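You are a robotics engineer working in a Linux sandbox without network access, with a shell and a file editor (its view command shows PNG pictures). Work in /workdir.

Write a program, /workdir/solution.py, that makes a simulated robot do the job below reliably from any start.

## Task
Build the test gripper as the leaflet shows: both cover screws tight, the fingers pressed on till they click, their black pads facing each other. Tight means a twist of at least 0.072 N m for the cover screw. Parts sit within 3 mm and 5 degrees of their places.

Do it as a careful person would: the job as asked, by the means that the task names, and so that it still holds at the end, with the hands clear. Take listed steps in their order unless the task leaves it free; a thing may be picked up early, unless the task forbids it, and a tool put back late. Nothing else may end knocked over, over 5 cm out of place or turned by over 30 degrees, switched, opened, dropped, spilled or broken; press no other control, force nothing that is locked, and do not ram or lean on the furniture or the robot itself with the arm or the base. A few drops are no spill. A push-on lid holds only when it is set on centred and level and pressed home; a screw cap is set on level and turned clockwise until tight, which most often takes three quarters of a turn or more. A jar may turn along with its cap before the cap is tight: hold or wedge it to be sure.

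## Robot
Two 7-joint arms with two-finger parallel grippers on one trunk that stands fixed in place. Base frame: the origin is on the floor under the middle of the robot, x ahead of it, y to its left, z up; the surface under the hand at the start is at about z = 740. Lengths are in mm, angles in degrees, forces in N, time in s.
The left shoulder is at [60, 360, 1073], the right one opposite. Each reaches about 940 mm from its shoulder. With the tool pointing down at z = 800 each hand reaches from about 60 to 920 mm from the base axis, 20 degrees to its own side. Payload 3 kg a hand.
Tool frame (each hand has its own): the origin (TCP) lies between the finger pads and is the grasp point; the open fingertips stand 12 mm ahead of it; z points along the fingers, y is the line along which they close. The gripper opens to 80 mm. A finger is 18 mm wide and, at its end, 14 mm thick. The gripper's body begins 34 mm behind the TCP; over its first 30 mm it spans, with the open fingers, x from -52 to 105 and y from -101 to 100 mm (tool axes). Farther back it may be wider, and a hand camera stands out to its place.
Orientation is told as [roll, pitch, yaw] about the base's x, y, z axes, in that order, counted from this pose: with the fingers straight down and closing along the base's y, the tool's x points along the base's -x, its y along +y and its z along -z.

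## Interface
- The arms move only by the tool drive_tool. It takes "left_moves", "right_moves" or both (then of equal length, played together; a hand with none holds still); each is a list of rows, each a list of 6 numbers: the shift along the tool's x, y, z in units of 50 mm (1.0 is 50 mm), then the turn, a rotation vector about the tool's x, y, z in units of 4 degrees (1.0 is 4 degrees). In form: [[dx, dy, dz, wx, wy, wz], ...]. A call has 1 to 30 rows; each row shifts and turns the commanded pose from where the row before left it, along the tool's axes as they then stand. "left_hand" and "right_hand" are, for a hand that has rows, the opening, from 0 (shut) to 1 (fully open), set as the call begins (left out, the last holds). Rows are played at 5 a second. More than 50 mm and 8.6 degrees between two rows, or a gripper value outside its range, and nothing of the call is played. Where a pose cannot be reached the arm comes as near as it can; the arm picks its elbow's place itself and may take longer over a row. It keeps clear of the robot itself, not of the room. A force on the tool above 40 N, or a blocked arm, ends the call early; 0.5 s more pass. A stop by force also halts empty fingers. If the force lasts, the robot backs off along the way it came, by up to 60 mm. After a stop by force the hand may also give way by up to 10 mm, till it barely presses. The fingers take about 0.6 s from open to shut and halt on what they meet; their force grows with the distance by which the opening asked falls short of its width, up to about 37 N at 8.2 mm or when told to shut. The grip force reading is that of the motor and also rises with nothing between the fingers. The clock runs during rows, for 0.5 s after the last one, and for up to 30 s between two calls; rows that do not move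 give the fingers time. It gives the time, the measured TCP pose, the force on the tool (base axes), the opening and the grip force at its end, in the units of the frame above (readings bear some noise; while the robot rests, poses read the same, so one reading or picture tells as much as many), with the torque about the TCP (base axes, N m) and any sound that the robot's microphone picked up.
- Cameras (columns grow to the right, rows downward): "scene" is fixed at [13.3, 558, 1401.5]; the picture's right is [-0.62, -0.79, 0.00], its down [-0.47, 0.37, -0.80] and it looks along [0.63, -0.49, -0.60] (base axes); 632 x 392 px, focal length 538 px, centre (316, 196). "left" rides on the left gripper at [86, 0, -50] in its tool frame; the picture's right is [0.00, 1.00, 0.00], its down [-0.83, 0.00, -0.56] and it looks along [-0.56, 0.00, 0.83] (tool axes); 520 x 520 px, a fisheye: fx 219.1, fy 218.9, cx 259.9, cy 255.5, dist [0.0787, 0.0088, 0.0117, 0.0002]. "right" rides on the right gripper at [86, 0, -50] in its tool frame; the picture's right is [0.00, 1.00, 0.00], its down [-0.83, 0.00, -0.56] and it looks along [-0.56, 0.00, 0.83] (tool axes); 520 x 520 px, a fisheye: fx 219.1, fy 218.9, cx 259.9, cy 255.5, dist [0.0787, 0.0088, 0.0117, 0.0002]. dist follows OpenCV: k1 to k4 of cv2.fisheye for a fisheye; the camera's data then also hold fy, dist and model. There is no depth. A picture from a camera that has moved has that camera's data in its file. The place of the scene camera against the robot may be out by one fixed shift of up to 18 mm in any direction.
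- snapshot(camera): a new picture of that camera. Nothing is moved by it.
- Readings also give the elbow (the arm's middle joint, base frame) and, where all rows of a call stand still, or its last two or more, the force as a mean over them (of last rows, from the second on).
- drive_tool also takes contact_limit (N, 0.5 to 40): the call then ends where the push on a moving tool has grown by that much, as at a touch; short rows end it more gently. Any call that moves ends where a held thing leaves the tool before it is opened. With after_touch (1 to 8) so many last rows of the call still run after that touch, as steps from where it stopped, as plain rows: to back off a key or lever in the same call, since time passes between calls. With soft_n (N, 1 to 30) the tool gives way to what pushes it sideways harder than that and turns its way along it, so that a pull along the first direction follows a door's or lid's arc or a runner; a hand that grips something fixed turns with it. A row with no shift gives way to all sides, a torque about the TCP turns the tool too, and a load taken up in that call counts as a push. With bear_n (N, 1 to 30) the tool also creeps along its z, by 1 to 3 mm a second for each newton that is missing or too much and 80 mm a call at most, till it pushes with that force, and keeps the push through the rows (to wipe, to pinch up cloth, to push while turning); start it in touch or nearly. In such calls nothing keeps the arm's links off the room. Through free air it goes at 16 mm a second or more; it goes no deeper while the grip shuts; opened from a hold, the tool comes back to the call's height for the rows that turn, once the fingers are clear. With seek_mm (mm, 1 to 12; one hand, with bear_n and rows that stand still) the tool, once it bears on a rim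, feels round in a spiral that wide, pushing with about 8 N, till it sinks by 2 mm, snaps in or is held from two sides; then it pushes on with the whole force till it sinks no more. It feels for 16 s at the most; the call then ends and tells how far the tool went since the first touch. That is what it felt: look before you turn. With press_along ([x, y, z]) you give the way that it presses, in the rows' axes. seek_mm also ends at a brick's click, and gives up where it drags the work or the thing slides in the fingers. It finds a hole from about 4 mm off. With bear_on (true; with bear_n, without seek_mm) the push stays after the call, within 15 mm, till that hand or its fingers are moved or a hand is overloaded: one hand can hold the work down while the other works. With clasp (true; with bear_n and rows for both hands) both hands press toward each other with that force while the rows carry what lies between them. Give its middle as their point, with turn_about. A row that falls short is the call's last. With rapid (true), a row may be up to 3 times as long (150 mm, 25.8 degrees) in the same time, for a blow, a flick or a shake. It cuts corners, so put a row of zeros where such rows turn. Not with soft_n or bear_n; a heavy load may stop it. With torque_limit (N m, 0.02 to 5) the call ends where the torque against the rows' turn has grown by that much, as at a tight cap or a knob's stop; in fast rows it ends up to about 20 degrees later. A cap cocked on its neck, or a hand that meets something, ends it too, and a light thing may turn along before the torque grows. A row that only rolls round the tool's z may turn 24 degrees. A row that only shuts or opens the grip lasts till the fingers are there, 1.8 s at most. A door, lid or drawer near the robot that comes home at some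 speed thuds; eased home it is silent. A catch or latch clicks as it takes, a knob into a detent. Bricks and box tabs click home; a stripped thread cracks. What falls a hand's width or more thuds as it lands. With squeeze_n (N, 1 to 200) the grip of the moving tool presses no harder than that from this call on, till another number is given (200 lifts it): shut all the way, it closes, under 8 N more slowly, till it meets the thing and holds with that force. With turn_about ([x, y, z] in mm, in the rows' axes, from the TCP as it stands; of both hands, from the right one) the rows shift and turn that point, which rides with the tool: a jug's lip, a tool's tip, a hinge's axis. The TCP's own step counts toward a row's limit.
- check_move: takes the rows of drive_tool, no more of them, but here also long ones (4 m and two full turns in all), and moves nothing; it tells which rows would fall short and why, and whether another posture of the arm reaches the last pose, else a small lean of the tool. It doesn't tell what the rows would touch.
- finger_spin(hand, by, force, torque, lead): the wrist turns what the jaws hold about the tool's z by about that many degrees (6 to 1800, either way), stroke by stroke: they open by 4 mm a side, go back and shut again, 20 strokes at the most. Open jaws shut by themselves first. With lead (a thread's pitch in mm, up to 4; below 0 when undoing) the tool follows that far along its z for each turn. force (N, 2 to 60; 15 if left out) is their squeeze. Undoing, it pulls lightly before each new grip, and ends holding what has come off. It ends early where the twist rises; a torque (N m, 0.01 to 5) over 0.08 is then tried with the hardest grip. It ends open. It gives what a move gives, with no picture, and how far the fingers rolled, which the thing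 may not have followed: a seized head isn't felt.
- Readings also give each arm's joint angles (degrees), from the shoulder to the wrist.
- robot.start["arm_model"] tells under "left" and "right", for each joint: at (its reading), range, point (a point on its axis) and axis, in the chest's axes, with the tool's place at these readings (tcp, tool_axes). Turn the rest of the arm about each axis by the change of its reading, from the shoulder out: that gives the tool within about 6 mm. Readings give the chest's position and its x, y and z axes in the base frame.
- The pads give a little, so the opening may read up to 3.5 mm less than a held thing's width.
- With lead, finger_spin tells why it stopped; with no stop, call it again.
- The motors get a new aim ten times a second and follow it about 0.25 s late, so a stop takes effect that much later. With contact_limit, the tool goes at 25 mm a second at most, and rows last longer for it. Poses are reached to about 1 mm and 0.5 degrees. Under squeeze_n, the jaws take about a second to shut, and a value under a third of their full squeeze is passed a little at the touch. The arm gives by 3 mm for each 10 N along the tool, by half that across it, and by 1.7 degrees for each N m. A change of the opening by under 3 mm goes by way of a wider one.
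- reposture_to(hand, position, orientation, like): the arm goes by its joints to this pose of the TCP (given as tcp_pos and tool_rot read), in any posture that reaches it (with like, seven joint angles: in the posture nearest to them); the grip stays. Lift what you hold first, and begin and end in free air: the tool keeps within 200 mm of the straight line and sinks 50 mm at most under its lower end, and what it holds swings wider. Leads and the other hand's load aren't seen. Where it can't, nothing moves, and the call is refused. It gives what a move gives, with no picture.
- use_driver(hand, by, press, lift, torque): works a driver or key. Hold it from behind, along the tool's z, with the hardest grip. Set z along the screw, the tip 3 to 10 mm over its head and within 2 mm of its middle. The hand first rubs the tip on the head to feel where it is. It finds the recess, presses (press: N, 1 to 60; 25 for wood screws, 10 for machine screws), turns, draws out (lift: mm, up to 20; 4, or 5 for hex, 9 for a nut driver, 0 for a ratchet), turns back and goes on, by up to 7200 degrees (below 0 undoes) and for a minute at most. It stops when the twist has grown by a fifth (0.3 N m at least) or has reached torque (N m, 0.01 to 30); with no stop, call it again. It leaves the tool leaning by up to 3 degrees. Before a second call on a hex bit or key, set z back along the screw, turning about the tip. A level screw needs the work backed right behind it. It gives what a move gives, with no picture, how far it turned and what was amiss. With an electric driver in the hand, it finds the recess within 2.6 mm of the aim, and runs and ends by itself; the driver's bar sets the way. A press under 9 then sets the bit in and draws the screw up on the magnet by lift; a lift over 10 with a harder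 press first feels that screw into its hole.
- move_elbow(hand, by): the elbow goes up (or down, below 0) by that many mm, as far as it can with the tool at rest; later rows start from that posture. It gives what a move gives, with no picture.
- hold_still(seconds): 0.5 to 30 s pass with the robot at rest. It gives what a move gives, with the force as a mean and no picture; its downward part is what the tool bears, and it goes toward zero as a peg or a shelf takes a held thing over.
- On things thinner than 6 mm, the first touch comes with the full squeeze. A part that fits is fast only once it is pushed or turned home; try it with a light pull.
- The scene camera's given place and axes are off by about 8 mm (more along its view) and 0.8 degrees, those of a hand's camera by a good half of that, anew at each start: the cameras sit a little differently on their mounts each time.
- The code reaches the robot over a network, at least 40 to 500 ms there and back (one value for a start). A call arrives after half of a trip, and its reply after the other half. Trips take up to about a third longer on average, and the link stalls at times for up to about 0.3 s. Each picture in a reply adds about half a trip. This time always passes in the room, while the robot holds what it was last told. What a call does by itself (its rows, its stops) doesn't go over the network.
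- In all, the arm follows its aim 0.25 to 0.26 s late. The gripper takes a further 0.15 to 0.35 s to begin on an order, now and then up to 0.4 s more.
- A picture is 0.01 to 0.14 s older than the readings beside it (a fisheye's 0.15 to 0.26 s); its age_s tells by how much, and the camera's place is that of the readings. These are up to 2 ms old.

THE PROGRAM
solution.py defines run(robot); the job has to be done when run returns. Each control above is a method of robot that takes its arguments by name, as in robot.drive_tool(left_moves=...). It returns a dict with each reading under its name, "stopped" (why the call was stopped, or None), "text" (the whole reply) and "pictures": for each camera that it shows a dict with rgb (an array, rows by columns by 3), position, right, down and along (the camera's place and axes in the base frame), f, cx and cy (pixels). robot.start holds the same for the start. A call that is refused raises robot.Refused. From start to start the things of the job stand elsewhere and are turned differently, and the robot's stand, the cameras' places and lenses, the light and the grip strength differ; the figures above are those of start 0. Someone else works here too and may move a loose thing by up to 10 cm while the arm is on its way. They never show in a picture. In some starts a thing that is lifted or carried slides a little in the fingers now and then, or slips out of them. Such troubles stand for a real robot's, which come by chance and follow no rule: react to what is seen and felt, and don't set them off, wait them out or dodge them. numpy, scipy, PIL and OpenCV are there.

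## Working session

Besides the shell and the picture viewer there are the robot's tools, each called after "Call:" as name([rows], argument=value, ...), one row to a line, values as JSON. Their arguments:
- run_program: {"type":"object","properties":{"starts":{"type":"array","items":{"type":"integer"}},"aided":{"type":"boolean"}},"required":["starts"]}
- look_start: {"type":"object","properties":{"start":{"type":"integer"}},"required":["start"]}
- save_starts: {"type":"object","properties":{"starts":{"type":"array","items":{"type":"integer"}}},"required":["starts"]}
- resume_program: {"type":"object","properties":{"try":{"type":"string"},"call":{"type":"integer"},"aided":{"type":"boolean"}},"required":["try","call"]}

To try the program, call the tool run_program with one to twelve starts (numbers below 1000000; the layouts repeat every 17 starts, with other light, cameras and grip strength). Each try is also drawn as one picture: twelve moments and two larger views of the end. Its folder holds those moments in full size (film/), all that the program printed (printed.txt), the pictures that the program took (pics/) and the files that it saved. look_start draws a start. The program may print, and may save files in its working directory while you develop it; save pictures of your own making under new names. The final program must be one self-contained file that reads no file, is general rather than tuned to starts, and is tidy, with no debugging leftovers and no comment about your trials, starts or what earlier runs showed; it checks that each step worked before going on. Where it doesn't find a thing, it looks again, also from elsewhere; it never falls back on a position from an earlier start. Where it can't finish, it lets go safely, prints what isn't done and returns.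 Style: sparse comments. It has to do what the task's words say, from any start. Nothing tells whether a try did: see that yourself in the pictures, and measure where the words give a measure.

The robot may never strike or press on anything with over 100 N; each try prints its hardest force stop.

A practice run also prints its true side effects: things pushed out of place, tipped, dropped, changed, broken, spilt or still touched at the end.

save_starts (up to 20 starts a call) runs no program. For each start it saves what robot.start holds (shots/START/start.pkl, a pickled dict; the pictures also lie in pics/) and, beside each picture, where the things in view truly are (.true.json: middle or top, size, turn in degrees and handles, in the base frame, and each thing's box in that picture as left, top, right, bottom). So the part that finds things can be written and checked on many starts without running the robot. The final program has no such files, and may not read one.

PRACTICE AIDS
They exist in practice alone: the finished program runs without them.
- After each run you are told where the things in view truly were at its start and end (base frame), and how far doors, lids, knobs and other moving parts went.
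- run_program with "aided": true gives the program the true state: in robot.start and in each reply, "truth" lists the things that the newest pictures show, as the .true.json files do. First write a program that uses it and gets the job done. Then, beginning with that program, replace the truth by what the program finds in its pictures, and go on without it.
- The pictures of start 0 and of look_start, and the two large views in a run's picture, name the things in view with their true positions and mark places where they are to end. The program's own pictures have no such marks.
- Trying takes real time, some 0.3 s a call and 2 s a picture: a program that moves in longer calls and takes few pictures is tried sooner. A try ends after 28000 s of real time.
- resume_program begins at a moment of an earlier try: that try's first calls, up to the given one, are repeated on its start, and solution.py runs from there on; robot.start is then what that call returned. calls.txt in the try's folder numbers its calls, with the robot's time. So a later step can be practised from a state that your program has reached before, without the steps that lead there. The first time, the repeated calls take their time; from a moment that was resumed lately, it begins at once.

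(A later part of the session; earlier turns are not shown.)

```bash
cd /workdir; cat src/e_bench.py src/f_crew.py
```

```text
# ---------------------------------------------------------------- what stands on the table

CLEAR, FAINT = 0.55, 0.3
RESTING, LOOSE = (6, 6, 0.5, 0.3, 0.3, 10), (6, 6, 3, 6, 6, 10)


def fit_large(views, kind, shape, places, yaws):
    """The best fit of a large flat-standing thing near any of the places."""
    offsets = grid(60, 60, 12).reshape(-1, 3)
    trials = [(pose(p, turn(Z, yaw)), offsets) for p in places for yaw in yaws]
    things = [Thing(kind, shape, T) for _, T in hunt(views, shape, trials, 5, 100)[:4]]
    for thing in things:
        refine(views, [thing], [10, 7, 5, 3], (30, 30, 3, 0.02, 0.02, 6))
    return max(things, key=lambda thing: match(views, thing))


def differ(kind, A, B):
    """Whether two poses of a part look different."""
    if np.linalg.norm(carry(A, kind.shape.middle) - carry(B, kind.shape.middle)) > 5:
        return True
    return min(apart(A @ pose(R=turn(Z, 360 * k / kind.spins)), B)[1] for k in range(kind.spins)) > 25


def any_side(name):
    """Directions all round a part, less those that its symmetry repeats."""
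    if name in TURNED:
        return [turn(Y, a) @ -Z for a in range(0, 91 if name == 'pinion' else 181, 13)]
    k = np.arange(200)
    z, a = (k + 0.5) / 100 - 1, k * np.pi * (3 - np.sqrt(5))
    sides = np.stack([np.sqrt(1 - z * z) * np.cos(a), np.sqrt(1 - z * z) * np.sin(a), z], 1)
    return sides[((sides[:, 0] > -0.1) | (KINDS[name].spins == 1)) & ((z < 0) | (name != 'cover'))]


class Relief:
    """The height of the ground round a spot with the parts on it, their edges drawn in a little."""
    STEP, INSET, SKY = 1.5, 1.2, 1e5

    def __init__(self, bench, parts, spot, half):
        cells = spot + grid(half, half, self.STEP)
        P = cells.reshape(-1, 3)
        P[:, 2] = bench.ground(P, -self.INSET)
        for part in parts:
            back = inverse(part.T)
            share = part.shape.crossing(carry(back, P), carry(back, spot + self.SKY * Z), -self.INSET)
            P[:, 2] += share * self.SKY + self.INSET * (share > 0)
        self.corner, self.height = P[0, :2], cells[..., 2]

    def __call__(self, P):
        index = np.clip(np.rint((P[..., :2] - self.corner) / self.STEP).astype(int), 0, len(self.height) - 1)
        return self.height[index[..., 0], index[..., 1]]


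class Bench:
    """The board, the leaflet and the parts found so far; built lists those that make up the work, the body first."""

    def __init__(self, views):
        from_hands = [v for v in views if v.camera.name in HANDS]
        for view in from_hands:
            aim_by_jaws(view)
        places = grid(130, 130, 130).reshape(-1, 3) + (600, -60, 750)
        self.board = fit_large(from_hands, 'board', BOARD, places, range(-108, -71, 3))
        places = carry(self.board.T, grid(130, 0, 130).reshape(-1, 3) + (0, 265, -BOARD_THICK))
        self.leaflet = fit_large(views, 'leaflet', LEAFLET, places, heading(self.board.T[:3, 0]) + np.arange(-16, 17, 4))
        self.parts, self.built, self.ruled_out, self.lost = [], [], [], set()

    @property
    def level(self):
        return self.board.T[2, 3]

    @property
    def scenery(self):
        return self.parts + [self.board]

    def loose(self, name):
        return [p for p in self.parts if p.kind == name and p not in self.built]

    def without(self, parts):
        other = copy.copy(self)
        other.parts = [p for p in self.parts if p not in parts]
        return other

    def move_work(self, T):
        """Takes the work to stand, level, with its body at T."""
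        body, *rest = self.built
        T = pose((*T[:2, 3], self.level + BODY_HEIGHT), turn(Z, heading(T[:3, 0])))
        for part in rest:
            part.T = T @ inverse(body.T) @ part.T
        body.T = T

    def ground(self, P, margin=0.0):
        """The height of the table, the board or its fittings under the points."""
        height = np.full(P.shape[:-1], self.level - BOARD_THICK)
        Q = carry(inverse(self.board.T), P)[..., :2]
        for solid in BOARD_BOXES:
            height[((Q > solid[0, :2] - margin) & (Q < solid[-1, :2] + margin)).all(-1)] = solid[-1, 2] + self.level
        return height

    def brink(self, P):
        """The price of working over the points, from where a dropped thing could roll off the table."""
        return (np.maximum((-120, 40) - carry(inverse(self.board.T), P)[..., :2], 0) ** 2).sum(-1) / 3600

    def off_leaflet(self, T, pieces):
        back = inverse(self.leaflet.T) @ T
        return min(LEAFLET_STAND.distance(carry(back @ p.T, p.shape.skin)).min() for p in pieces)

    def off_ground(self, T, pieces):
        points = [carry(T @ p.T, p.shape.skin) for p in pieces]
        return min((P[:, 2] - self.ground(P, 2.0)).min() for P in points)

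    def off_parts(self, T, pieces, parts, enough=40.0):
        """The least distance from the pieces, which ride with a tool at T, to the parts."""
        least = enough
        for piece, part in itertools.product(pieces, parts):
            there = inverse(T @ piece.T) @ part.T
            if piece.shape.distance(carry(there, part.shape.middle)) < part.shape.radius + least:
                least = min(least, piece.shape.distance(carry(there, part.shape.skin)).min())
        return least

    def has_room(self, thing, parts):
        return (self.off_parts(pose(), [thing], parts) > -2
                and all(differ(KINDS[p.kind], p.T, thing.T) for p in parts if p.kind == thing.kind))

    def in_sight(self, eye, thing):
        """The share of the thing that no other part hides."""
        P = carry(thing.T, thinned(thing.shape.skin, 40))
        hidden = np.zeros(len(P), bool)
        for other in self.scenery:
            if other is not thing:
                back = inverse(other.T)
                hidden |= other.shape.hides(carry(back, P), carry(back, eye), other.fringe)
        return 1 - hidden.mean()

    def tune(self, views):
        """Fits the board, the known parts and the cameras to the pictures, and takes each camera's grey."""
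        cameras = list({v.camera.name: v.camera for v in views}.values())
        things = [self.board] + [p for p in self.parts if p.shape.radius > 60]
        slack = [(10, 10, 3, 0.01, 0.01, 2)] + [(3, 3, 2, 2, 2, 3)] * (len(things) - 1)
        refine(views, things, [6, 4, 3, 2], slack, self.parts, cameras)
        refine(views, [self.leaflet], [6, 4, 3], (10, 10, 3, 0.01, 0.01, 3))
        P = carry(self.board.T, grid(290, 140, 20).reshape(-1, 3))
        for camera in cameras:
            seen = [(v, v.project(P)) for v in views if v.camera is camera]
            camera.grey = np.median(np.vstack([sample(v.rgb, uv[v.inside(uv)]) for v, uv in seen]), 0) + 6.0

    def seeds(self, views, kind, known):
        """Spots that look like the kind from all sides and that nothing known accounts for, likeliest first."""
        step, size = 4.0, np.clip(kind.shape.radius / 3.5, 6, 25)
        cells = carry(self.board.T, grid(520, 300, step) + (80, 20, 0))
        P = cells.reshape(-1, 3)
        P[:, 2] = self.ground(P) + min(kind.shape.radius / 2.5, 25) + 5
        total, weight = np.zeros(len(P)), np.zeros(len(P))
        for view in views:
            eye, uv = view.pose[:3, 3], view.project(P)
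            near = np.flatnonzero(view.inside(uv, 6) & (np.linalg.norm(P - eye, axis=1) < 480))
            beyond, shown = P[near] + 60 * unit(P[near] - eye), np.ones(len(near), bool)
            for other in view.hands + self.parts + known:
                back = inverse(other.place(view))
                shown &= ~other.shape.hides(carry(back, beyond), carry(back, eye), 1.0 if other.hand else 4.0)
            near = near[shown]
            like = view.likeness(uv[near], kind.colour)
            if kind.colour == 'steel':
                like = like * sample(view.corners(), uv[near])
            closeness = (250 / np.linalg.norm(P[near] - eye, axis=1)) ** 2
            total[near] += closeness * np.sqrt(like)
            weight[near] += closeness
        agreed = ((total / (weight + 0.4)) ** 2).reshape(cells.shape[:2])
        heat = ndimage.gaussian_filter(agreed, size / step) - ndimage.gaussian_filter(agreed, 3 * size / step)
        peaks = np.flatnonzero((heat == ndimage.maximum_filter(heat, int(4 * size / step) + 2)) & (heat > 0.01))
        return P[peaks[np.argsort(-heat.flat[peaks])]]

    def tilts(self, kind, spot, reach):
        """Level, and near a step in the ground also tipped down that step."""
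        around = ring(kind.shape.radius * 0.8 + reach / 2, 0)
        downhill = -(around * self.ground(spot + around)[:, None]).sum(0)
        drops = (0.5, 1.1) if np.linalg.norm(downhill) > 1 else ()
        slopes = [np.degrees(np.arctan(drop * BOARD_THICK / kind.shape.radius)) for drop in drops]
        return [None] + [turn(unit(np.cross(Z, downhill)), slope) for slope in slopes]

    def trials(self, kind, spot, reach, relief, rests, tilt=None):
        """The ways in which a part could lie on those sides near the spot: level, or tilted and propped up."""
        shape = kind.shape
        offsets = grid(reach, reach, np.clip(min(shape.radius, 2 * reach) / 10, 1.2, 4)).reshape(-1, 3)
        tried = offsets[:1 if np.ptp(relief.height) == 0 else None]
        support = np.vstack([thinned(shape.corners, 32), thinned(shape.skin, 100)])
        for rest in rests:
            for yaw in np.arange(0, 360 / kind.spins if abs(rest[2]) == 1 else 360, np.clip(400 / shape.radius, 4, 15)):
                R = (np.eye(3) if tilt is None else tilt) @ turn(Z, yaw) @ swing(unit(np.array(rest)), -Z)
                T = pose(spot - R @ kind.mark, R)
                feet, middle = carry(T, support), carry(T, shape.middle)
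                lifts = relief(feet + tried[:, None]) - feet[:, 2]
                lift = lifts.max(1)
                if tilt is None:
                    bearing = lifts > lift[:, None] - 1
                    overhang = np.linalg.norm(bearing @ (feet - middle)[:, :2], axis=1) / bearing.sum(1)
                    lift = np.where(overhang < 0.4 * shape.radius, lift, relief(middle + tried) - feet[:, 2].min())
                yield T, offsets + lift[:, None] * Z

    def in_place(self, name, spot):
        """The ways in which a part could sit in one of its places near the spot, or a screw lean there."""
        places = [body.T @ T for body in self.built[:1] for T in PLACES.get(name, ())]
        leans = [np.eye(3)] + [turn(axis, 16) for axis in ring(1, 0, n=8) if name == 'screw']
        offsets = grid(12 if name in SLIDING else 1.5, 1.5, 1.5).reshape(-1, 1, 3) + np.arange(-4.5, 5, 1.5)[:, None] * Z
        return [(T @ pose(R=R), offsets.reshape(-1, 3) @ T[:3, :3].T) for T in places for R in leans
                if np.linalg.norm((carry(T, KINDS[name].mark) - spot)[:2]) < 30]

    def rate(self, views, thing, others):
        """How well the part's edges and its colour agree with the pictures, and a screw's glints."""
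        P = carry(thing.T, thing.shape.middle + 0.8 * (thinned(thing.shape.skin, 80) - thing.shape.middle))
        tint = np.mean([v.likeness(v.project(P), KINDS[thing.kind].colour).mean() for v in views])
        glints = np.mean([sample(v.corners(), v.project(P)).mean() for v in views]) if thing.kind == 'screw' else 1.0
        return match(views, thing, others) * min(1.0, 0.4 + 1.5 * tint) * min(1.0, glints / 0.85) ** 2

    def guesses(self, name, spot, reach, relief, known):
        """Groups of trials, likeliest first: each with its slack, its doubt, and the rating that makes it needless."""
        kind = KINDS[name]
        yield self.in_place(name, spot), LOOSE, 0.0, 1.0
        for unusual, rests in enumerate((kind.rests[:1], kind.rests[1:])):
            for tilt in self.tilts(kind, spot, reach):
                slack, doubt = (RESTING, 0.0) if tilt is None else (LOOSE, 0.04)
                yield self.trials(kind, spot, reach, relief, rests, tilt), slack, doubt + 0.02 * unusual, CLEAR if unusual else 1.0
        if name in self.lost:
            yield [(known.T, grid(4, 4, 2).reshape(-1, 3))] if known else [], LOOSE, 0.07, 1.0
            yield self.trials(kind, spot, reach, relief, any_side(name), np.eye(3)), LOOSE, 0.07, 1.35 * kind.sure

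    def locate(self, views, name, spot, reach, known=None):
        """The part that best explains what the pictures show near the spot, and how well it does."""
        kind = KINDS[name]
        parts = [p for p in self.parts if p is not known]
        others, relief = parts + [self.board], Relief(self, parts, spot, reach + 1.6 * kind.shape.radius)
        best = (0.0, None)
        for k, (trials, slack, doubt, enough) in enumerate(self.guesses(name, spot, reach, relief, known)):
            if best[0] > enough:
                continue
            tried, solid, tumbled = [], [p for p in parts if k or p.kind == name], doubt > 0.06
            for _, T in hunt(views, kind.shape, trials, 2):
                if len(tried) == (7 if name == 'screw' or tumbled else 3):
                    break
                if all(differ(kind, T, other) for other in tried):
                    tried.append(T)
                    thing = Thing(name, kind.shape, T)
                    for _ in range(3 if tumbled else 1):
                        refine(views, [thing], SPANS, slack, others)
                    if name in TURNED and abs(thing.T[2, 2]) < 0.99:
                        thing.T = thing.T @ pose(R=turn(Z, heading(thing.T[2])))
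                    rating = self.rate(views, thing, others) - doubt
                    if rating > best[0] and self.has_room(thing, solid):
                        best = (rating, thing)
        return best

    def discover(self, views, thorough=False):
        """Adds the missing parts that the pictures show."""
        known = [self.leaflet] + [Thing('board', shape, self.board.T) for shape in (FITTED, LABEL) if not thorough]
        for name, kind in KINDS.items():
            missing = kind.count - sum(p.kind == name for p in self.parts)
            spots = [(spot, kind.reach, 0.0) for spot in (self.seeds(views, kind, known) if missing else ())
                     if all(p.kind != name or np.linalg.norm((p.middle - spot)[:2]) > 10 for p in self.ruled_out)]
            spots = spots[:4 * missing]
            if missing and thorough and self.built and name in self.lost:
                spots += [(carry(self.built[0].T, (x, 0, 0)), 36, 0.05) for x in (0, -50, 50)]
            found = []
            for spot, reach, doubt in spots:
                clear = [thing for rating, thing in found if rating > CLEAR - 0.1]
                if len(clear) < missing and all(np.linalg.norm(carry(t.T, kind.mark) - spot) > reach for t in clear):
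                    rating, thing = self.locate(self.best_views(views, spot), name, spot, reach)
                    found.append((rating - doubt, thing))
            for rating, thing in sorted(found, key=lambda item: -item[0]):
                if missing and rating > min(FAINT, kind.sure) and self.has_room(thing, set(self.parts) - set(self.built)):
                    self.parts.append(thing)
                    missing -= 1
            if name == 'screwdriver' and not self.built:
                self.tune(views)

    def best_views(self, views, spot):
        def handicap(view):
            eye = view.pose[:3, 3]
            P = spot + ring(8, 4, n=6)
            hidden = ~view.inside(view.project(P), 12)
            for other in view.hands + self.scenery:
                back = inverse(other.place(view))
                hidden |= other.shape.hides(carry(back, P), carry(back, eye))
            return np.linalg.norm(eye - spot) + 400 * hidden.mean()
        return sorted(views, key=handicap)[:3]


# ---------------------------------------------------------------- getting about and looking

# Each survey: where along and across the board the cameras aim, their heading, elevations and height.
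SURVEYS = [((270, 90), (-70, 130), 0, (64, 56), 200), ((290, 170, 55), (-170, 210), 0, (80, 70), 165),
           ((290, 170, 55), (-90, 130), 70, (58, 66), 150), ((460, 330, 200, 65), (-170, 0, 200), -60, (70, 60), 160)]


class Crew(Rig):
    """The two arms at the bench: one works while the other stands aside."""

    def __init__(self, robot):
        super().__init__(robot)
        self.bench = Bench([self.view(name, picture) for name, picture in robot.start['pictures'].items()])

    def pieces(self, arm):
        return hand_parts(arm.name, 80) + ([arm.held] if arm.held else [])

    def raised(self, arm, T, extra=0.0):
        """T, or as far above it as brings the hand and its load over everything on the bench."""
        tops = [self.bench.level + 66] + [carry(p.T, p.shape.corners)[:, 2].max() for p in self.bench.parts]
        lowest = min(carry(T @ p.T, p.shape.corners)[:, 2].min() for p in self.pieces(arm))
        return shifted(T, Z * max(0, max(tops) + (30 if arm.held else 14) + extra - lowest))

    def route(self, arm, B):
        """A way to B: the rise, and the rest."""
        bench, pieces, step = self.bench, self.pieces(arm), 30.0 if arm.held else 48.0
        for extra in (0, 40, 80, 130, 190):
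            A1, B1 = self.raised(arm, arm.aim, extra), self.raised(arm, B, extra)
            stops = [A1] + [self.raised(arm, T) for T in arm.sweep(A1, B1, step)]
            allowed = min(15, bench.off_leaflet(A1, pieces) - 1, bench.off_leaflet(B1, pieces) - 1)
            if all(bench.off_leaflet(T, pieces) > allowed for T in stops):
                rise = line(arm.aim, A1, step, 8.4) if A1[2, 3] > arm.aim[2, 3] + 1 else []
                across = [T for P, Q in zip(stops, stops[1:]) for T in line(P, Q, 48.0, 8.4)]
                return rise, across + [B1] + line(B1, B, 25.0, 8.4)
        raise Trouble('there is no free way past the leaflet')

    def travel(self, arm, T, gap=None):
        rise, rest = self.route(arm, T)
        legs = [[]]
        for stop in rest:
            if len(legs[-1]) > 1 and angle(legs[-1][0][:3, 2], stop[:3, 2]) > 32:
                legs.append([])
            legs[-1].append(stop)
        going = arm.play(rise)
        for leg in legs:
            if going:
                arm.raise_elbow()
                going = arm.play(leg, gap)
        if not going:
            raise Trouble(f'the {arm.name} arm did not get there: {self.state["stopped"] or "out of reach"}')

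    def park(self, arm):
        """Takes the arm aside, and unwinds its joints if they have wound up."""
        home = pose((520, 580 * np.sign(arm.model.shoulder[1]), self.bench.level + 290), DOWN)
        if apart(arm.aim, home)[0] > 20:
            self.travel(arm, home, None if arm.held else 80)
        angles = np.degrees(arm.model.solve([arm.pose])[0][0])
        if not arm.held and np.abs(arm.read('joint angles') - angles).max() > 75:
            self.call('reposture_to', hand=arm.name, position=arm.read('tcp_pos').tolist(),
                      orientation=arm.read('tool_rot').tolist(), like=angles.tolist())
            arm.aim = arm.pose

    def other(self, arm):
        return next(other for other in self.arms.values() if other is not arm)

    def take_turn(self, name):
        self.park(self.other(self.arms[name]))
        return self.arms[name]

    def nearer(self, point):
        """The arm that stands best for the point, with the other one out of its way."""
        return self.take_turn(min(HANDS, key=lambda n: np.linalg.norm(point - self.arms[n].model.shoulder)
                                  + 0.1 * np.linalg.norm(point - self.arms[n].aim[:3, 3])))

    def free(self, arm, poses, margin=15.0):
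        """Those of the poses, in their order, at which the open hand can stand."""
        bench, pieces = self.bench, self.pieces(arm)
        for T, spare in zip(poses, arm.model.solve(poses)[1]):
            if spare > 6 and min(bench.off_leaflet(T, pieces), bench.off_ground(T, pieces),
                                 bench.off_parts(T, pieces, bench.parts)) > margin:
                yield T

    def watch(self, arm, thing, count=2, distance=175.0):
        """Pictures of the thing from several sides."""
        target, mount = thing.middle, self.cameras[arm.name].mount
        poses = [self.watching(arm.name, target, distance + back, yaw, elevation)
                 for yaw in range(-180, 180, 30) for elevation, back in ((56, 0), (42, 30), (70, 0), (56, 70), (30, 100))]
        eyes = np.array([(T @ mount)[:3, 3] for T in poses])
        merit = np.array([2 * self.bench.in_sight(eye, thing) - angle(T[:3, 2], -Z) / 150
                          - np.linalg.norm(eye - target) / 250 for T, eye in zip(poses, eyes)])
        views, fresh = [], np.full(len(poses), 1.0)
        for _ in range(count):
            turning = np.array([abs(arm.model.wrist(T) - arm.model.wrist(arm.aim)) for T in poses])
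            order = np.argsort(turning / 500 - merit - fresh)
            T = next(self.free(arm, [poses[k] for k in order]), None)
            if T is None:
                raise Trouble(f'the {arm.name} camera cannot get near the {thing.kind}')
            self.travel(arm, T, 80)
            views += self.look(arm.name)
            fresh = np.minimum(fresh, [angle(eye - target, views[-1].pose[:3, 3] - target) / 70 for eye in eyes])
        return views

    def survey(self, alongs, acrosses, yaw, elevations, height):
        """Pictures of the whole board and the table round it."""
        views = []
        for name in sorted(HANDS, key=lambda n: abs(self.arms[n].aim[1, 3])):
            arm = self.take_turn(name)
            side = -np.sign(arm.model.shoulder[1])
            for row, across in enumerate(acrosses):
                for along in alongs[::(-1) ** row]:
                    spot = carry(self.bench.board.T, (side * along, across, 0))
                    toward = unit((arm.model.shoulder - spot) * (1, 1, 0))
                    poses = [self.watching(name, spot + toward * back, height / np.sin(np.radians(e)), side * yaw, e)
                             for back in range(0, 260, 20) for e in elevations]
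                    for T in itertools.islice(self.free(arm, poses, 25), 1):
                        self.travel(arm, T, 80)
                        views += self.look(name)
        return views
```

```bash
cd /workdir; cat src/g_grips.py src/h_hands.py
```

```text
# ---------------------------------------------------------------- choosing a grip

# Where a part can be held: the point between the pads, how near the fingertips that lies, the part's width there,
# the ways in which the jaws can close there, and how much the hold is to be avoided.
Hold = namedtuple('Hold', 'point depth width ways price')
SQUARE, CROSSWISE, ROUND = ([turn(Z, yaw) for yaw in yaws] for yaws in ((0, 180), (90, 270), range(0, 360, 15)))
ENDWISE = [turn(X, 90), turn(X, -90)]
HOLDS = {
    'body': [Hold((x, 0, z), 0, 54, SQUARE, abs(x) / 6 + price) for x in (0, -14, 14) for z, price in ((-12, 0), (-4, 4))],
    'cover': [Hold((x, 0, 3), 10, 54, SQUARE, abs(x) / 6) for x in (0, -20, 20)],
    'screwdriver': [Hold((0, 0, 140), 2.5, 32, SQUARE, 0)],
    'finger': [Hold((3, 0, 42), 3, 19, SQUARE, 0), Hold((5, 0, 54), 3, 19, SQUARE, 1.5),
               Hold((0, 0, 20), 5, 22.4, SQUARE, 5), Hold((0, 0, 20), 5, 19, CROSSWISE, 5)],
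    'pinion': [Hold((0, 0, 5.5), 8.5, 21, ROUND, 0), Hold((0, 0, 5.5), 8.5, 11, ENDWISE, 6), Hold((0, 0, 5.5), 16, 11, ENDWISE, 9)],
    'rack': [Hold((0, 0, 26), 4, 14, SQUARE, 0), Hold((0, 0, 26), 4, 10, CROSSWISE, 4),
             Hold((0, 0, 5.5), 8.5, 42, SQUARE, 9), Hold((28, 15.5, 5.5), 8.5, 11, SQUARE, 9),
             Hold((0, -13, 5.5), 8.5, 18, CROSSWISE, 9)],
    'screw': [Hold((0, 0, 16), 8.5, 9, ROUND, 0)],
}

# T is the tool's pose in the part's frame.
Grip = namedtuple('Grip', 'T width price')
Plan = namedtuple('Plan', 'price arm grip opening goal')


def side_grip(height, depth, width, yaw=0, pitch=90, price=0.0):
    return Grip(pose((0, 0, height), turn(Z, yaw) @ turn(Y, pitch) @ turn(Z, 180) @ DOWN) @ pose((0, 0, -depth)), width, price)


def top_grip(point, width, yaw=0):
    return Grip(pose(point, turn(Z, yaw) @ DOWN), width, 0)


# What lies flat is picked up from the side and held upright for the other hand, which takes it from above.
SIDE_GRIPS = {'screwdriver': [side_grip(140, 2.5, 32)],
              'screw': [side_grip(-0.5, 10 + k / 3, 4.6, pitch=81.5, price=k) for k in range(4)],
              'finger': [side_grip(11, 4, width, yaw) for yaw, width in ((0, 22.4), (90, 19), (180, 22.4), (270, 19))]}
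TOP_GRIPS = {'screwdriver': [top_grip((0, 0, 174), 33)],
             'screw': [top_grip((0, 0, 24.5), 9)],
             'finger': [top_grip((4, 0, 51), 19, yaw) for yaw in (0, 180)]}


@functools.cache
def grips_of(name):
    return [Grip(pose(hold.point, way @ turn(Y, pitch) @ DOWN) @ pose((aside, 0, -max(hold.depth, depth))),
                 hold.width, hold.price + price)
            for hold in HOLDS[name] for way in hold.ways for pitch in range(-180, 180, 10)
            for aside, depth, price in ((0, 0, 0), (-4.5, 5, 2), (4.5, 5, 2), (-6, 9.3, 4), (6, 9.3, 4))]


def twins(name, T):
    """The poses in which a part at T would look and work the same."""
    spins = KINDS[name].spins
    flips = [pose(), pose((0, 0, 11), turn(Y, 180))] if name == 'pinion' else [pose()]
    return [T @ flip @ pose(R=turn(Z, 360 * k / spins)) for flip in flips for k in range(spins)]


def leaning(upward):
    return np.degrees(np.arccos(np.clip(-upward, -1, 1)))


def crowding(bench, T, gap, parts):
    """The price of having the hand at T, so wide open; endless where it would touch something."""
    pieces = hand_parts(None, gap)
    if bench.off_ground(T, pieces[:2]) < 1.6 or bench.off_ground(T, pieces[2:]) < 5:
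        return np.inf
    room = min(bench.off_parts(T, pieces[:2], parts, 10), bench.off_parts(T, pieces[2:], parts, 12) - 2,
               bench.off_leaflet(T, pieces) - 10)
    return (10 - room) / 2 if room > 1 else np.inf


def approach(bench, part, grip):
    """The price of taking the part by the grip, and how wide to open for it."""
    T, others = part.T @ grip.T, [p for p in bench.parts if p is not part]
    jaws_and_palm = hand_parts(None, grip.width + 1)
    if bench.off_parts(T, jaws_and_palm[:2], [part], 1) < 0 or bench.off_parts(T, jaws_and_palm[2:], [part], 4) < 3:
        return np.inf, None
    return min((crowding(bench, T, gap, others) + price, gap)
               for gap, price in ((min(grip.width + 16, 80), 0), (grip.width + 6, 2)))


def choose(bench, arms, part, goals, steepest, grips=None):
    """The best plan for taking the part to one of the goals, which come with their prices; None if there is none."""
    if not goals:
        return None
    grips, others = grips or grips_of(part.kind), [p for p in bench.parts if p is not part]
    ends, fingers = np.array([T for _, T in goals]), np.array([grip.T[:3, 2] for grip in grips])
    start_lean, end_lean = leaning(fingers @ part.T[2, :3]), leaning(fingers @ ends[:, 2, :3].T)
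    prices = (np.array([grip.price for grip in grips]) + start_lean / 10)[:, None] + end_lean / 6 + [p for p, _ in goals]
    prices[(start_lean > 55)[:, None] | (end_lean > steepest)] = np.inf

    @functools.cache
    def leaving(flat, width):
        return crowding(bench, np.reshape(flat, (4, 4)), width + 8, others)

    best, workable = Plan(np.inf, *[None] * 4), 0
    for k in np.argsort(prices.min(1))[:1200]:
        if prices[k].min() >= best.price or best.arm and workable > 24:
            break
        grip, start = grips[k], part.T @ grips[k].T
        taking, opening = approach(bench, part, grip)
        if prices[k].min() + taking >= best.price:
            continue
        able = [(arm, strain) for arm in arms if (strain := arm.strain([start, shifted(start, 90 * Z)]).max()) < np.inf]
        workable += bool(able)
        options = {j: prices[k, j] + taking + leaving(tuple((ends[j] @ grip.T).round(3).flat), grip.width)
                   for j in np.argsort(prices[k])[:100] if able and prices[k, j] + taking < best.price}
        options = [(price, ends[j]) for j, price in options.items() if price < best.price]
        for arm, strain in able if options else ():
            for (price, end), late in zip(options, arm.strain([end @ grip.T for _, end in options])):
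                price += (max(strain, late) + apart(arm.aim, start)[0] / 400
                          + abs(arm.model.wrist(start) - arm.model.wrist(end @ grip.T)) / 300)
                if price < best.price:
                    best = Plan(price, arm, grip, opening, end)
    return best if best.arm else None


def destination(bench, arm, goals):
    """The best of the goals for what the arm holds already; None if there is none."""
    if not goals:
        return None
    ends = [arm.bringing(T) for _, T in goals]
    prices = [price + strain + crowding(bench, end, arm.gap + 9, bench.parts)
              for (price, _), end, strain in zip(goals, ends, arm.strain(ends))]
    return goals[np.argmin(prices)][1] if min(prices) < np.inf else None


def remoteness(bench, arms, spots, corners):
    """The price of having a footprint with those corners at the spots, for both arms to work on."""
    stretch = np.max([np.linalg.norm((spots[:, None] + corners - arm.model.shoulder)[..., :2], axis=2).max(1)
                      for arm in arms], 0)
    return (np.maximum(np.abs(stretch - 620) - 40, 0) / 35) ** 2 + bench.brink(spots) / 3


def clearings(bench, arms, part, corners):
    """Spots on the board with room for a footprint with those corners, and their prices, best first."""
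    taken = [carry(p.T, p.shape.skin) for p in bench.parts if p is not part] + [carry(bench.board.T, FITTED.skin)]
    for other in bench.loose('cover') + bench.loose('screwdriver'):
        if other is not part:
            across = np.linspace(-1, 1, 9)[:, None] * unit(other.T[:3, 1] * (1, 1, 0))
            taken.append(carry(other.T, HOLDS[other.kind][0].point) + 75 * across)
    points, sides = np.vstack([thinned(P, 150) for P in taken])[:, :2], ConvexHull(corners[:, :2]).equations
    half = np.abs(corners @ bench.board.T[:3, :3]).max(0)
    cells = carry(bench.board.T, grid(310 - half[0], 162 - half[1], 7).reshape(-1, 3))
    room = np.array([((points - cell[:2]) @ sides[:, :2].T + sides[:, 2]).max(1).min() for cell in cells])
    prices = 150 / np.clip(room, 1, 70) + remoteness(bench, arms, cells, corners)
    spots = []
    for k in np.argsort(prices):
        if room[k] > 8 and len(spots) < 3 and all(np.linalg.norm(cells[k] - spot) > 45 for _, spot in spots):
            spots.append((prices[k], cells[k]))
    return spots


def way_off(bench, arms, part):
    """Where the work can be shifted so as to leave the part most room; None if it cannot be."""
    body, loose = bench.built[0], [p for p in bench.parts if p not in bench.built]
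    allowed = min(bench.off_parts(pose(), [body], loose), 6) - 1
    skin, core = carry(body.T, thinned(BODY.skin, 400)), carry(body.T, BODY.corners * 0.6)

    def passable(d):
        return (bench.ground(core + d).min() == bench.level == bench.ground(skin + d).max()
                and bench.off_parts(pose(d), [body], loose) > allowed)

    def price(d):
        spots = (body.middle + d)[None]
        return remoteness(bench, arms, spots, core - body.middle)[0] * 4 - bench.off_parts(pose(d), [body], [part], 110)

    ways = [d for line_out in ring(20, 0, n=16)
            for d in list(itertools.takewhile(passable, np.arange(1, 7)[:, None] * line_out))[1:]]
    return shifted(body.T, min(ways, key=price)) if ways else None


def standing(shape, spot, R):
    """The pose in which a shape, so turned, just touches the ground at the spot."""
    return pose(spot - (R @ shape.middle) * (1, 1, 0) - (shape.corners @ R[2]).min() * Z, R)


# ---------------------------------------------------------------- finding, picking up and setting down

FLAT, IN_HAND = (4, 4, 0.05, 0.05, 0.05, 4), (1, 0.1, 2.5, 1, 4, 1)

# The tilts from which a part that is let go comes to stand, and their prices.
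TIPS = {'finger': [(9, 4)], 'pinion': [(32, 4)], 'rack': [(12, 4), (40, 9)]}


class Handler(Crew):
    def __init__(self, robot):
        super().__init__(robot)
        self.astray, self.driver_home = [], None
        views = self.survey(*SURVEYS[0])
        self.bench.tune(views)
        self.bench.discover(views)

    @property
    def scenery(self):
        return self.bench.scenery + [arm.held for arm in self.arms.values() if arm.held]

    def find(self, name):
        """The loose part of the kind that lies nearest to the work, measured from close by."""
        bench = self.bench
        centre = bench.built[0].middle if bench.built else bench.board.middle
        surveys, searched = iter(SURVEYS[1:] + SURVEYS[:1]), not bench.built
        for _ in range(16):
            if self.astray:
                self.look_round(*self.astray.pop())
            elif bench.loose(name):
                part = min(bench.loose(name), key=lambda p: np.linalg.norm(p.middle - centre))
                if self.examine(part):
                    return part
            elif not searched and name in bench.lost:
                self.astray, searched = [(name, centre)], True
            elif plan := next(surveys, None):
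                bench.discover(self.survey(*plan), thorough=True)
                bench.lost |= set() if bench.loose(name) else {name}
        raise Missing(f'the {name} cannot be found')

    def examine(self, part):
        bench, kind = self.bench, KINDS[part.kind]
        count, distance = (3, 120.0) if part.kind == 'screw' else (2, 160.0 + 0.4 * kind.shape.radius)
        views = self.watch(self.nearer(part.middle), part, count, distance)
        rating, seen = bench.locate(views, part.kind, carry(part.T, kind.mark), 10, part)
        if rating > kind.sure:
            part.T = seen.T
            return True
        bench.parts.remove(part)
        bench.ruled_out.append(part)
        bench.discover(views)
        return False

    def look_round(self, name, spot):
        """Looks for a part that has got away, and at what it may have hit."""
        bench = self.bench
        spot = np.r_[spot[:2], Relief(bench, bench.built, spot, 3)(spot) + 5]
        bench.ruled_out = []
        bench.lost.add(name)
        views = self.watch(self.nearer(spot), Thing(name, PINION, pose(spot)), 3, 210.0)
        bench.parts = [p for p in bench.parts if p in bench.built or np.linalg.norm(p.middle - spot) > 110
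                       or match(views, p, bench.scenery) > 0.7 * KINDS[p.kind].sure]
        if bench.built and bench.off_parts(pose(spot), [Thing(name, PINION, pose())], bench.built) < 35:
            self.track(views, FAINT)
        bench.discover(views, thorough=True)

    def track(self, views, least=0.45):
        """Follows the work as it shifts on the board."""
        built = self.bench.built
        anchor = next((p for p in built if p.kind == 'cover'), built[0])
        seen = Thing(anchor.kind, anchor.shape, anchor.T)
        trials = [(anchor.T @ pose(R=turn(Z, yaw)), grid(15, 15, 1.5).reshape(-1, 3)) for yaw in range(-12, 13, 2)]
        if follow(views, seen, FLAT, [p for p in self.scenery if p is not anchor], trials) < least:
            raise Mislaid('the work is not where it was')
        self.bench.move_work(seen.T @ inverse(anchor.T) @ built[0].T)

    def find_work(self):
        bench, built, parts = self.bench, self.bench.built, self.bench.parts
        body = built[0]
        views = self.watch(self.nearer(body.middle), body, 3, 270.0)
        bench.built, bench.parts = [], [p for p in parts if p not in built]
        rating, seen = bench.locate(views, 'body', body.middle, 120)
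        bench.built, bench.parts = built, parts
        if rating > FAINT:
            bench.move_work(min(twins('body', seen.T), key=lambda T: apart(T, body.T)[1]))

    def pick(self, part, plan):
        arm, grip = self.take_turn(plan.arm.name), plan.grip
        self.travel(arm, part.T @ grip.T @ pose((0, 0, -32)), plan.opening)
        views, seen = self.look(arm.name), Thing(part.kind, part.shape, part.T)
        others = [p for p in self.scenery if p is not part]
        refine(views, [seen], SPANS, (3, 3, 0.05, 0.2, 0.2, 3), others)
        shift = apart(seen.T @ grip.T, part.T @ grip.T)[0]
        if shift > 3 or match(views, seen, others) < 0.5 * KINDS[part.kind].sure:
            raise Trouble(f'the {part.kind} is not where it was')
        T = part.T @ grip.T
        if not arm.move(T @ pose((0, 0, -3)), step=5.0, contact_limit=8):
            raise Trouble(f'something is in the way of taking the {part.kind}')
        arm.settle(T @ pose((0, 0, -3)))
        arm.move(T, step=1.5)
        arm.settle(T, within=0.4, tries=2)
        if part.kind == 'screwdriver' and self.driver_home is None:
            self.driver_home = part.T
        self.grasp(arm, part.kind, part.T, grip)
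        self.bench.parts.remove(part)
        arm.shift(20 * Z, step=5.0)
        return arm

    def grasp(self, arm, name, T, grip):
        """Shuts the hand, which stands at the grip, on the part at T."""
        off = (inverse(arm.pose) @ T @ grip.T)[:3, 3]
        arm.wait(3, gap=0)
        if not max(grip.width - 4, EMPTY) < arm.gap < grip.width + 2.5:
            raise Trouble(f'the {name} is not between the fingers as it should be')
        arm.held = Thing(name, KINDS[name].shape, pose(off * (1, 0, 1)) @ inverse(grip.T), arm.name)
        arm.taken_from = T

    def check_driver(self, arm, views):
        """Sees how the screwdriver sits in the fingers now."""
        arm.check_grip()
        others, down = [p for p in self.scenery if p is not arm.held], -arm.pose[2, :3]
        fits = []
        for slide, pitch in itertools.product((0, 6, 13), (0, -4, 4, -9, 9)):
            seen = Thing('screwdriver', DRIVER, pose(slide * down, turn(Y, pitch)) @ arm.held.T, arm.name)
            refine(views, [seen], SPANS[1:], IN_HAND, others)
            fits.append((match(views, seen, others) - 0.03 * bool(slide or pitch), seen.T))
        arm.held.T = max(fits, key=lambda fit: fit[0])[1]

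    def station(self, arm, name, grip):
        """Where the arm can hold a part upright by a grip from the side, for the other hand to take it from above."""
        bench, side = self.bench, np.sign(arm.model.shoulder[1])
        spots = carry(bench.board.T, grid(200, 120, 40).reshape(-1, 3) + (235 - grip.T[2, 3]) * Z)
        poses = [pose(spot, turn(Z, 90 * side - heading(-grip.T[:3, 2]))) for spot in spots]
        over_work = np.maximum(150 - np.linalg.norm((spots - bench.built[0].middle)[:, :2], axis=1), 0)
        prices = bench.brink(spots) + (over_work / 50) ** 2 + np.maximum(-side * spots[:, 1], 0) / 100
        hands = [(arm, grip.T), (self.other(arm), TOP_GRIPS[name][0].T)]
        for (hand, T), back in itertools.product(hands, (0, -75)):
            prices += hand.strain([station @ T @ pose((0, 0, back)) for station in poses])
        clear = (poses[k] for k in np.argsort(prices)
                 if all(bench.off_leaflet(poses[k] @ T, self.pieces(hand)) > 30 for hand, T in hands))
        return next(clear, poses[np.argmin(prices)])

    def turn_up(self, part, bench=None):
        """A plan for picking up a part that lies flat, so that it can be handed over; None if there is none."""
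        plans = [choose(bench or self.bench, [arm], part, [(0.0, self.station(arm, part.kind, grip))], 95, [grip])
                 for arm in self.arms.values() for grip in SIDE_GRIPS.get(part.kind, ())
                 if (arm.name == 'right' or part.kind != 'screwdriver') and leaning((part.T @ grip.T)[2, 2]) < 55]
        return min(filter(None, plans), key=lambda plan: plan.price, default=None)

    def hand_over(self, giver, station, grips):
        name, taker = giver.held.kind, self.other(giver)
        giving = [Thing(p.kind, p.shape, giver.bringing(station) @ p.T) for p in hand_parts(None, giver.gap)]
        grip = min(grips, key=lambda g: taker.strain([station @ g.T])[0]
                   - self.bench.off_parts(station @ g.T, hand_parts(None, g.width + 18), giving, 10))
        self.park(taker)
        self.travel(giver, giver.bringing(station))
        giver.check_grip()
        self.travel(taker, station @ grip.T @ pose((0, 0, -75)), 80)
        for _ in range(2 * (name == 'screwdriver')):
            giver.settle(giver.bringing(station))
            self.check_driver(giver, self.look(*HANDS))
        T = giver.load
        if name == 'screwdriver':
            T = pose(T[:3, 3], swing(Z, T[:3, 2]) @ station[:3, :3])
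        if not taker.move(T @ grip.T, step=8.0, degrees=2.0, gap=grip.width + 18, contact_limit=8):
            self.withdraw(taker, grip.width + 18, 75.0)
            raise Trouble(f'the hands met on the way to the {name}')
        taker.settle(T @ grip.T)
        self.grasp(taker, name, T, grip)
        giver.held, taker.taken_from = None, None
        self.withdraw(giver, giver.gap + 24, 75.0)
        self.park(giver)
        return taker

    def pass_driver(self, giver):
        """The right hand holds the screwdriver from the side, the left one from behind."""
        station = self.station(self.arms['right'], 'screwdriver', SIDE_GRIPS['screwdriver'][0])
        return self.hand_over(giver, station, (TOP_GRIPS if giver.name == 'right' else SIDE_GRIPS)['screwdriver'])

    def let_go(self, arm, T):
        arm.check_grip()
        part = Thing(arm.held.kind, arm.held.shape, T)
        self.bench.parts.append(part)
        arm.held = None
        self.withdraw(arm, min(arm.gap + 10, 80))
        return part

    def withdraw(self, arm, gap, distance=35.0):
        arm.wait(2, gap=gap)
        arm.move(arm.aim @ pose((0, 0, -distance)), step=10.0)

    def set_down(self, arm, goal):
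        self.travel(arm, arm.bringing(shifted(goal, 25 * Z)))
        if arm.move(arm.bringing(shifted(goal, 5 * Z)), step=5.0, contact_limit=9):
            arm.move(arm.bringing(shifted(goal, -0.7 * Z)), step=1.5, contact_limit=6)
        return self.let_go(arm, goal)

    def bring(self, part, goals):
        """Carries the part to one of the goals; gives None if it cannot be taken."""
        if plan := choose(self.bench, self.arms.values(), part, goals, 85):
            return self.set_down(self.pick(part, plan), plan.goal)
        return None

    def slide(self, part, goal):
        """Draws a part of the work, or the whole of it by its body, to the goal."""
        plan = choose(self.bench, self.arms.values(), part, [(0.0, part.T)], 15)
        if plan is None:
            raise Trouble(f'there is no way to take hold of the {part.kind}')
        arm, T = self.take_turn(plan.arm.name), part.T @ plan.grip.T
        self.travel(arm, T @ pose((0, 0, -35)), plan.opening)
        if not arm.move(T, step=4.0, contact_limit=8):
            raise Trouble(f'something is in the way of taking the {part.kind}')
        arm.settle(T)
        arm.wait(3, gap=0)
        if part.kind == 'body':
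            arm.shift(5 * Z, step=2.5)
            arm.move(shifted(goal @ plan.grip.T, 5 * Z), step=5.0, contact_limit=12)
            arm.shift((T[2, 3] - arm.aim[2, 3]) * Z, step=2.5)
            self.bench.move_work(arm.pose @ inverse(plan.grip.T))
        else:
            arm.move(goal @ plan.grip.T, step=1.0, contact_limit=6)
            arm.settle(goal @ plan.grip.T, tries=2)
            part.T = goal
        self.withdraw(arm, plan.opening)

    def free_spots(self, part, attitudes):
        shape, spots = part.shape, functools.partial(clearings, self.bench, self.arms.values(), part)
        turned = [(extra, turn(Z, yaw) @ R) for extra, R in attitudes for yaw in range(45, 360, 45)]
        round_spots = spots(ring(shape.radius + 10, 0, n=8)) if shape.radius < 60 else []
        return [(price + extra, standing(shape, spot, R)) for extra, R in turned
                for price, spot in round_spots or spots((shape.corners - shape.middle) @ R.T)]

    def rearrange(self, part):
        """Sets the part on a free spot: so that it comes to stand, or else so that it can be turned up."""
        attitudes = [(price, turn(axis, s * tip)) for tip, price in TIPS.get(part.kind, ()) for axis in (X, Y) for s in (-1, 1)]
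        attitudes += [(0.0, np.eye(3))] * bool(attitudes)
        if part.kind == 'pinion':
            attitudes += [(price, R @ turn(Y, 180)) for price, R in attitudes]
        bench = self.bench.without([part])
        as_it_lies = [(price + (10 if self.turn_up(Thing(part.kind, part.shape, T), bench) else 35), T)
                      for price, T in self.free_spots(part, [(0.0, part.T[:3, :3])])]
        if not self.bring(part, self.free_spots(part, attitudes) + as_it_lies):
            self.make_room(part)

    def make_room(self, part):
        """Moves away what hems the part in."""
        bench, arms = self.bench, self.arms.values()
        room = {}
        for group in [bench.built] + [[p] for p in bench.parts if p is not part and p not in bench.built]:
            gap = bench.off_parts(pose(), [part], group, 200)
            if group and gap < 40 + 2 * (group[0].middle[2] - bench.level):
                room[group[0]] = gap + 200 * (choose(bench.without(group), arms, part, [(0.0, part.T)], 55) is None)
        for other in sorted(room, key=room.get):
            if other in bench.built:
                if (goal := way_off(bench, arms, part)) is not None:
                    return self.slide(other, goal)
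            elif self.examine(other) and self.bring(other, self.free_spots(other, [(0.0, other.T[:3, :3])])):
                return None
        raise Trouble(f'there is no way to take hold of the {part.kind}')

    def put_back(self, arm):
        if arm.held.kind == 'screwdriver' and arm.name == 'left':
            arm = self.pass_driver(arm)
        goal = self.driver_home if arm.held.kind == 'screwdriver' else arm.taken_from
        if goal is None:
            goal = destination(self.bench, arm, self.free_spots(arm.held, [(0.0, np.eye(3))]))
        if goal is None:
            raise Trouble(f'there is no room to set the {arm.held.kind} down')
        self.set_down(arm, goal)
        return arm

    def recover(self):
        """Empties the hands and parks them."""
        for arm in sorted(self.arms.values(), key=lambda a: bool(a.held)):
            arm.aim = arm.pose
            if not arm.held:
                self.withdraw(arm, min(arm.gap + 10, 80), 20.0)
            elif arm.gap < EMPTY:
                self.astray.append((arm.held.kind, carry(arm.load, arm.held.shape.middle)))
                arm.held = None
            else:
                self.park(self.put_back(arm))
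            self.park(arm)
```

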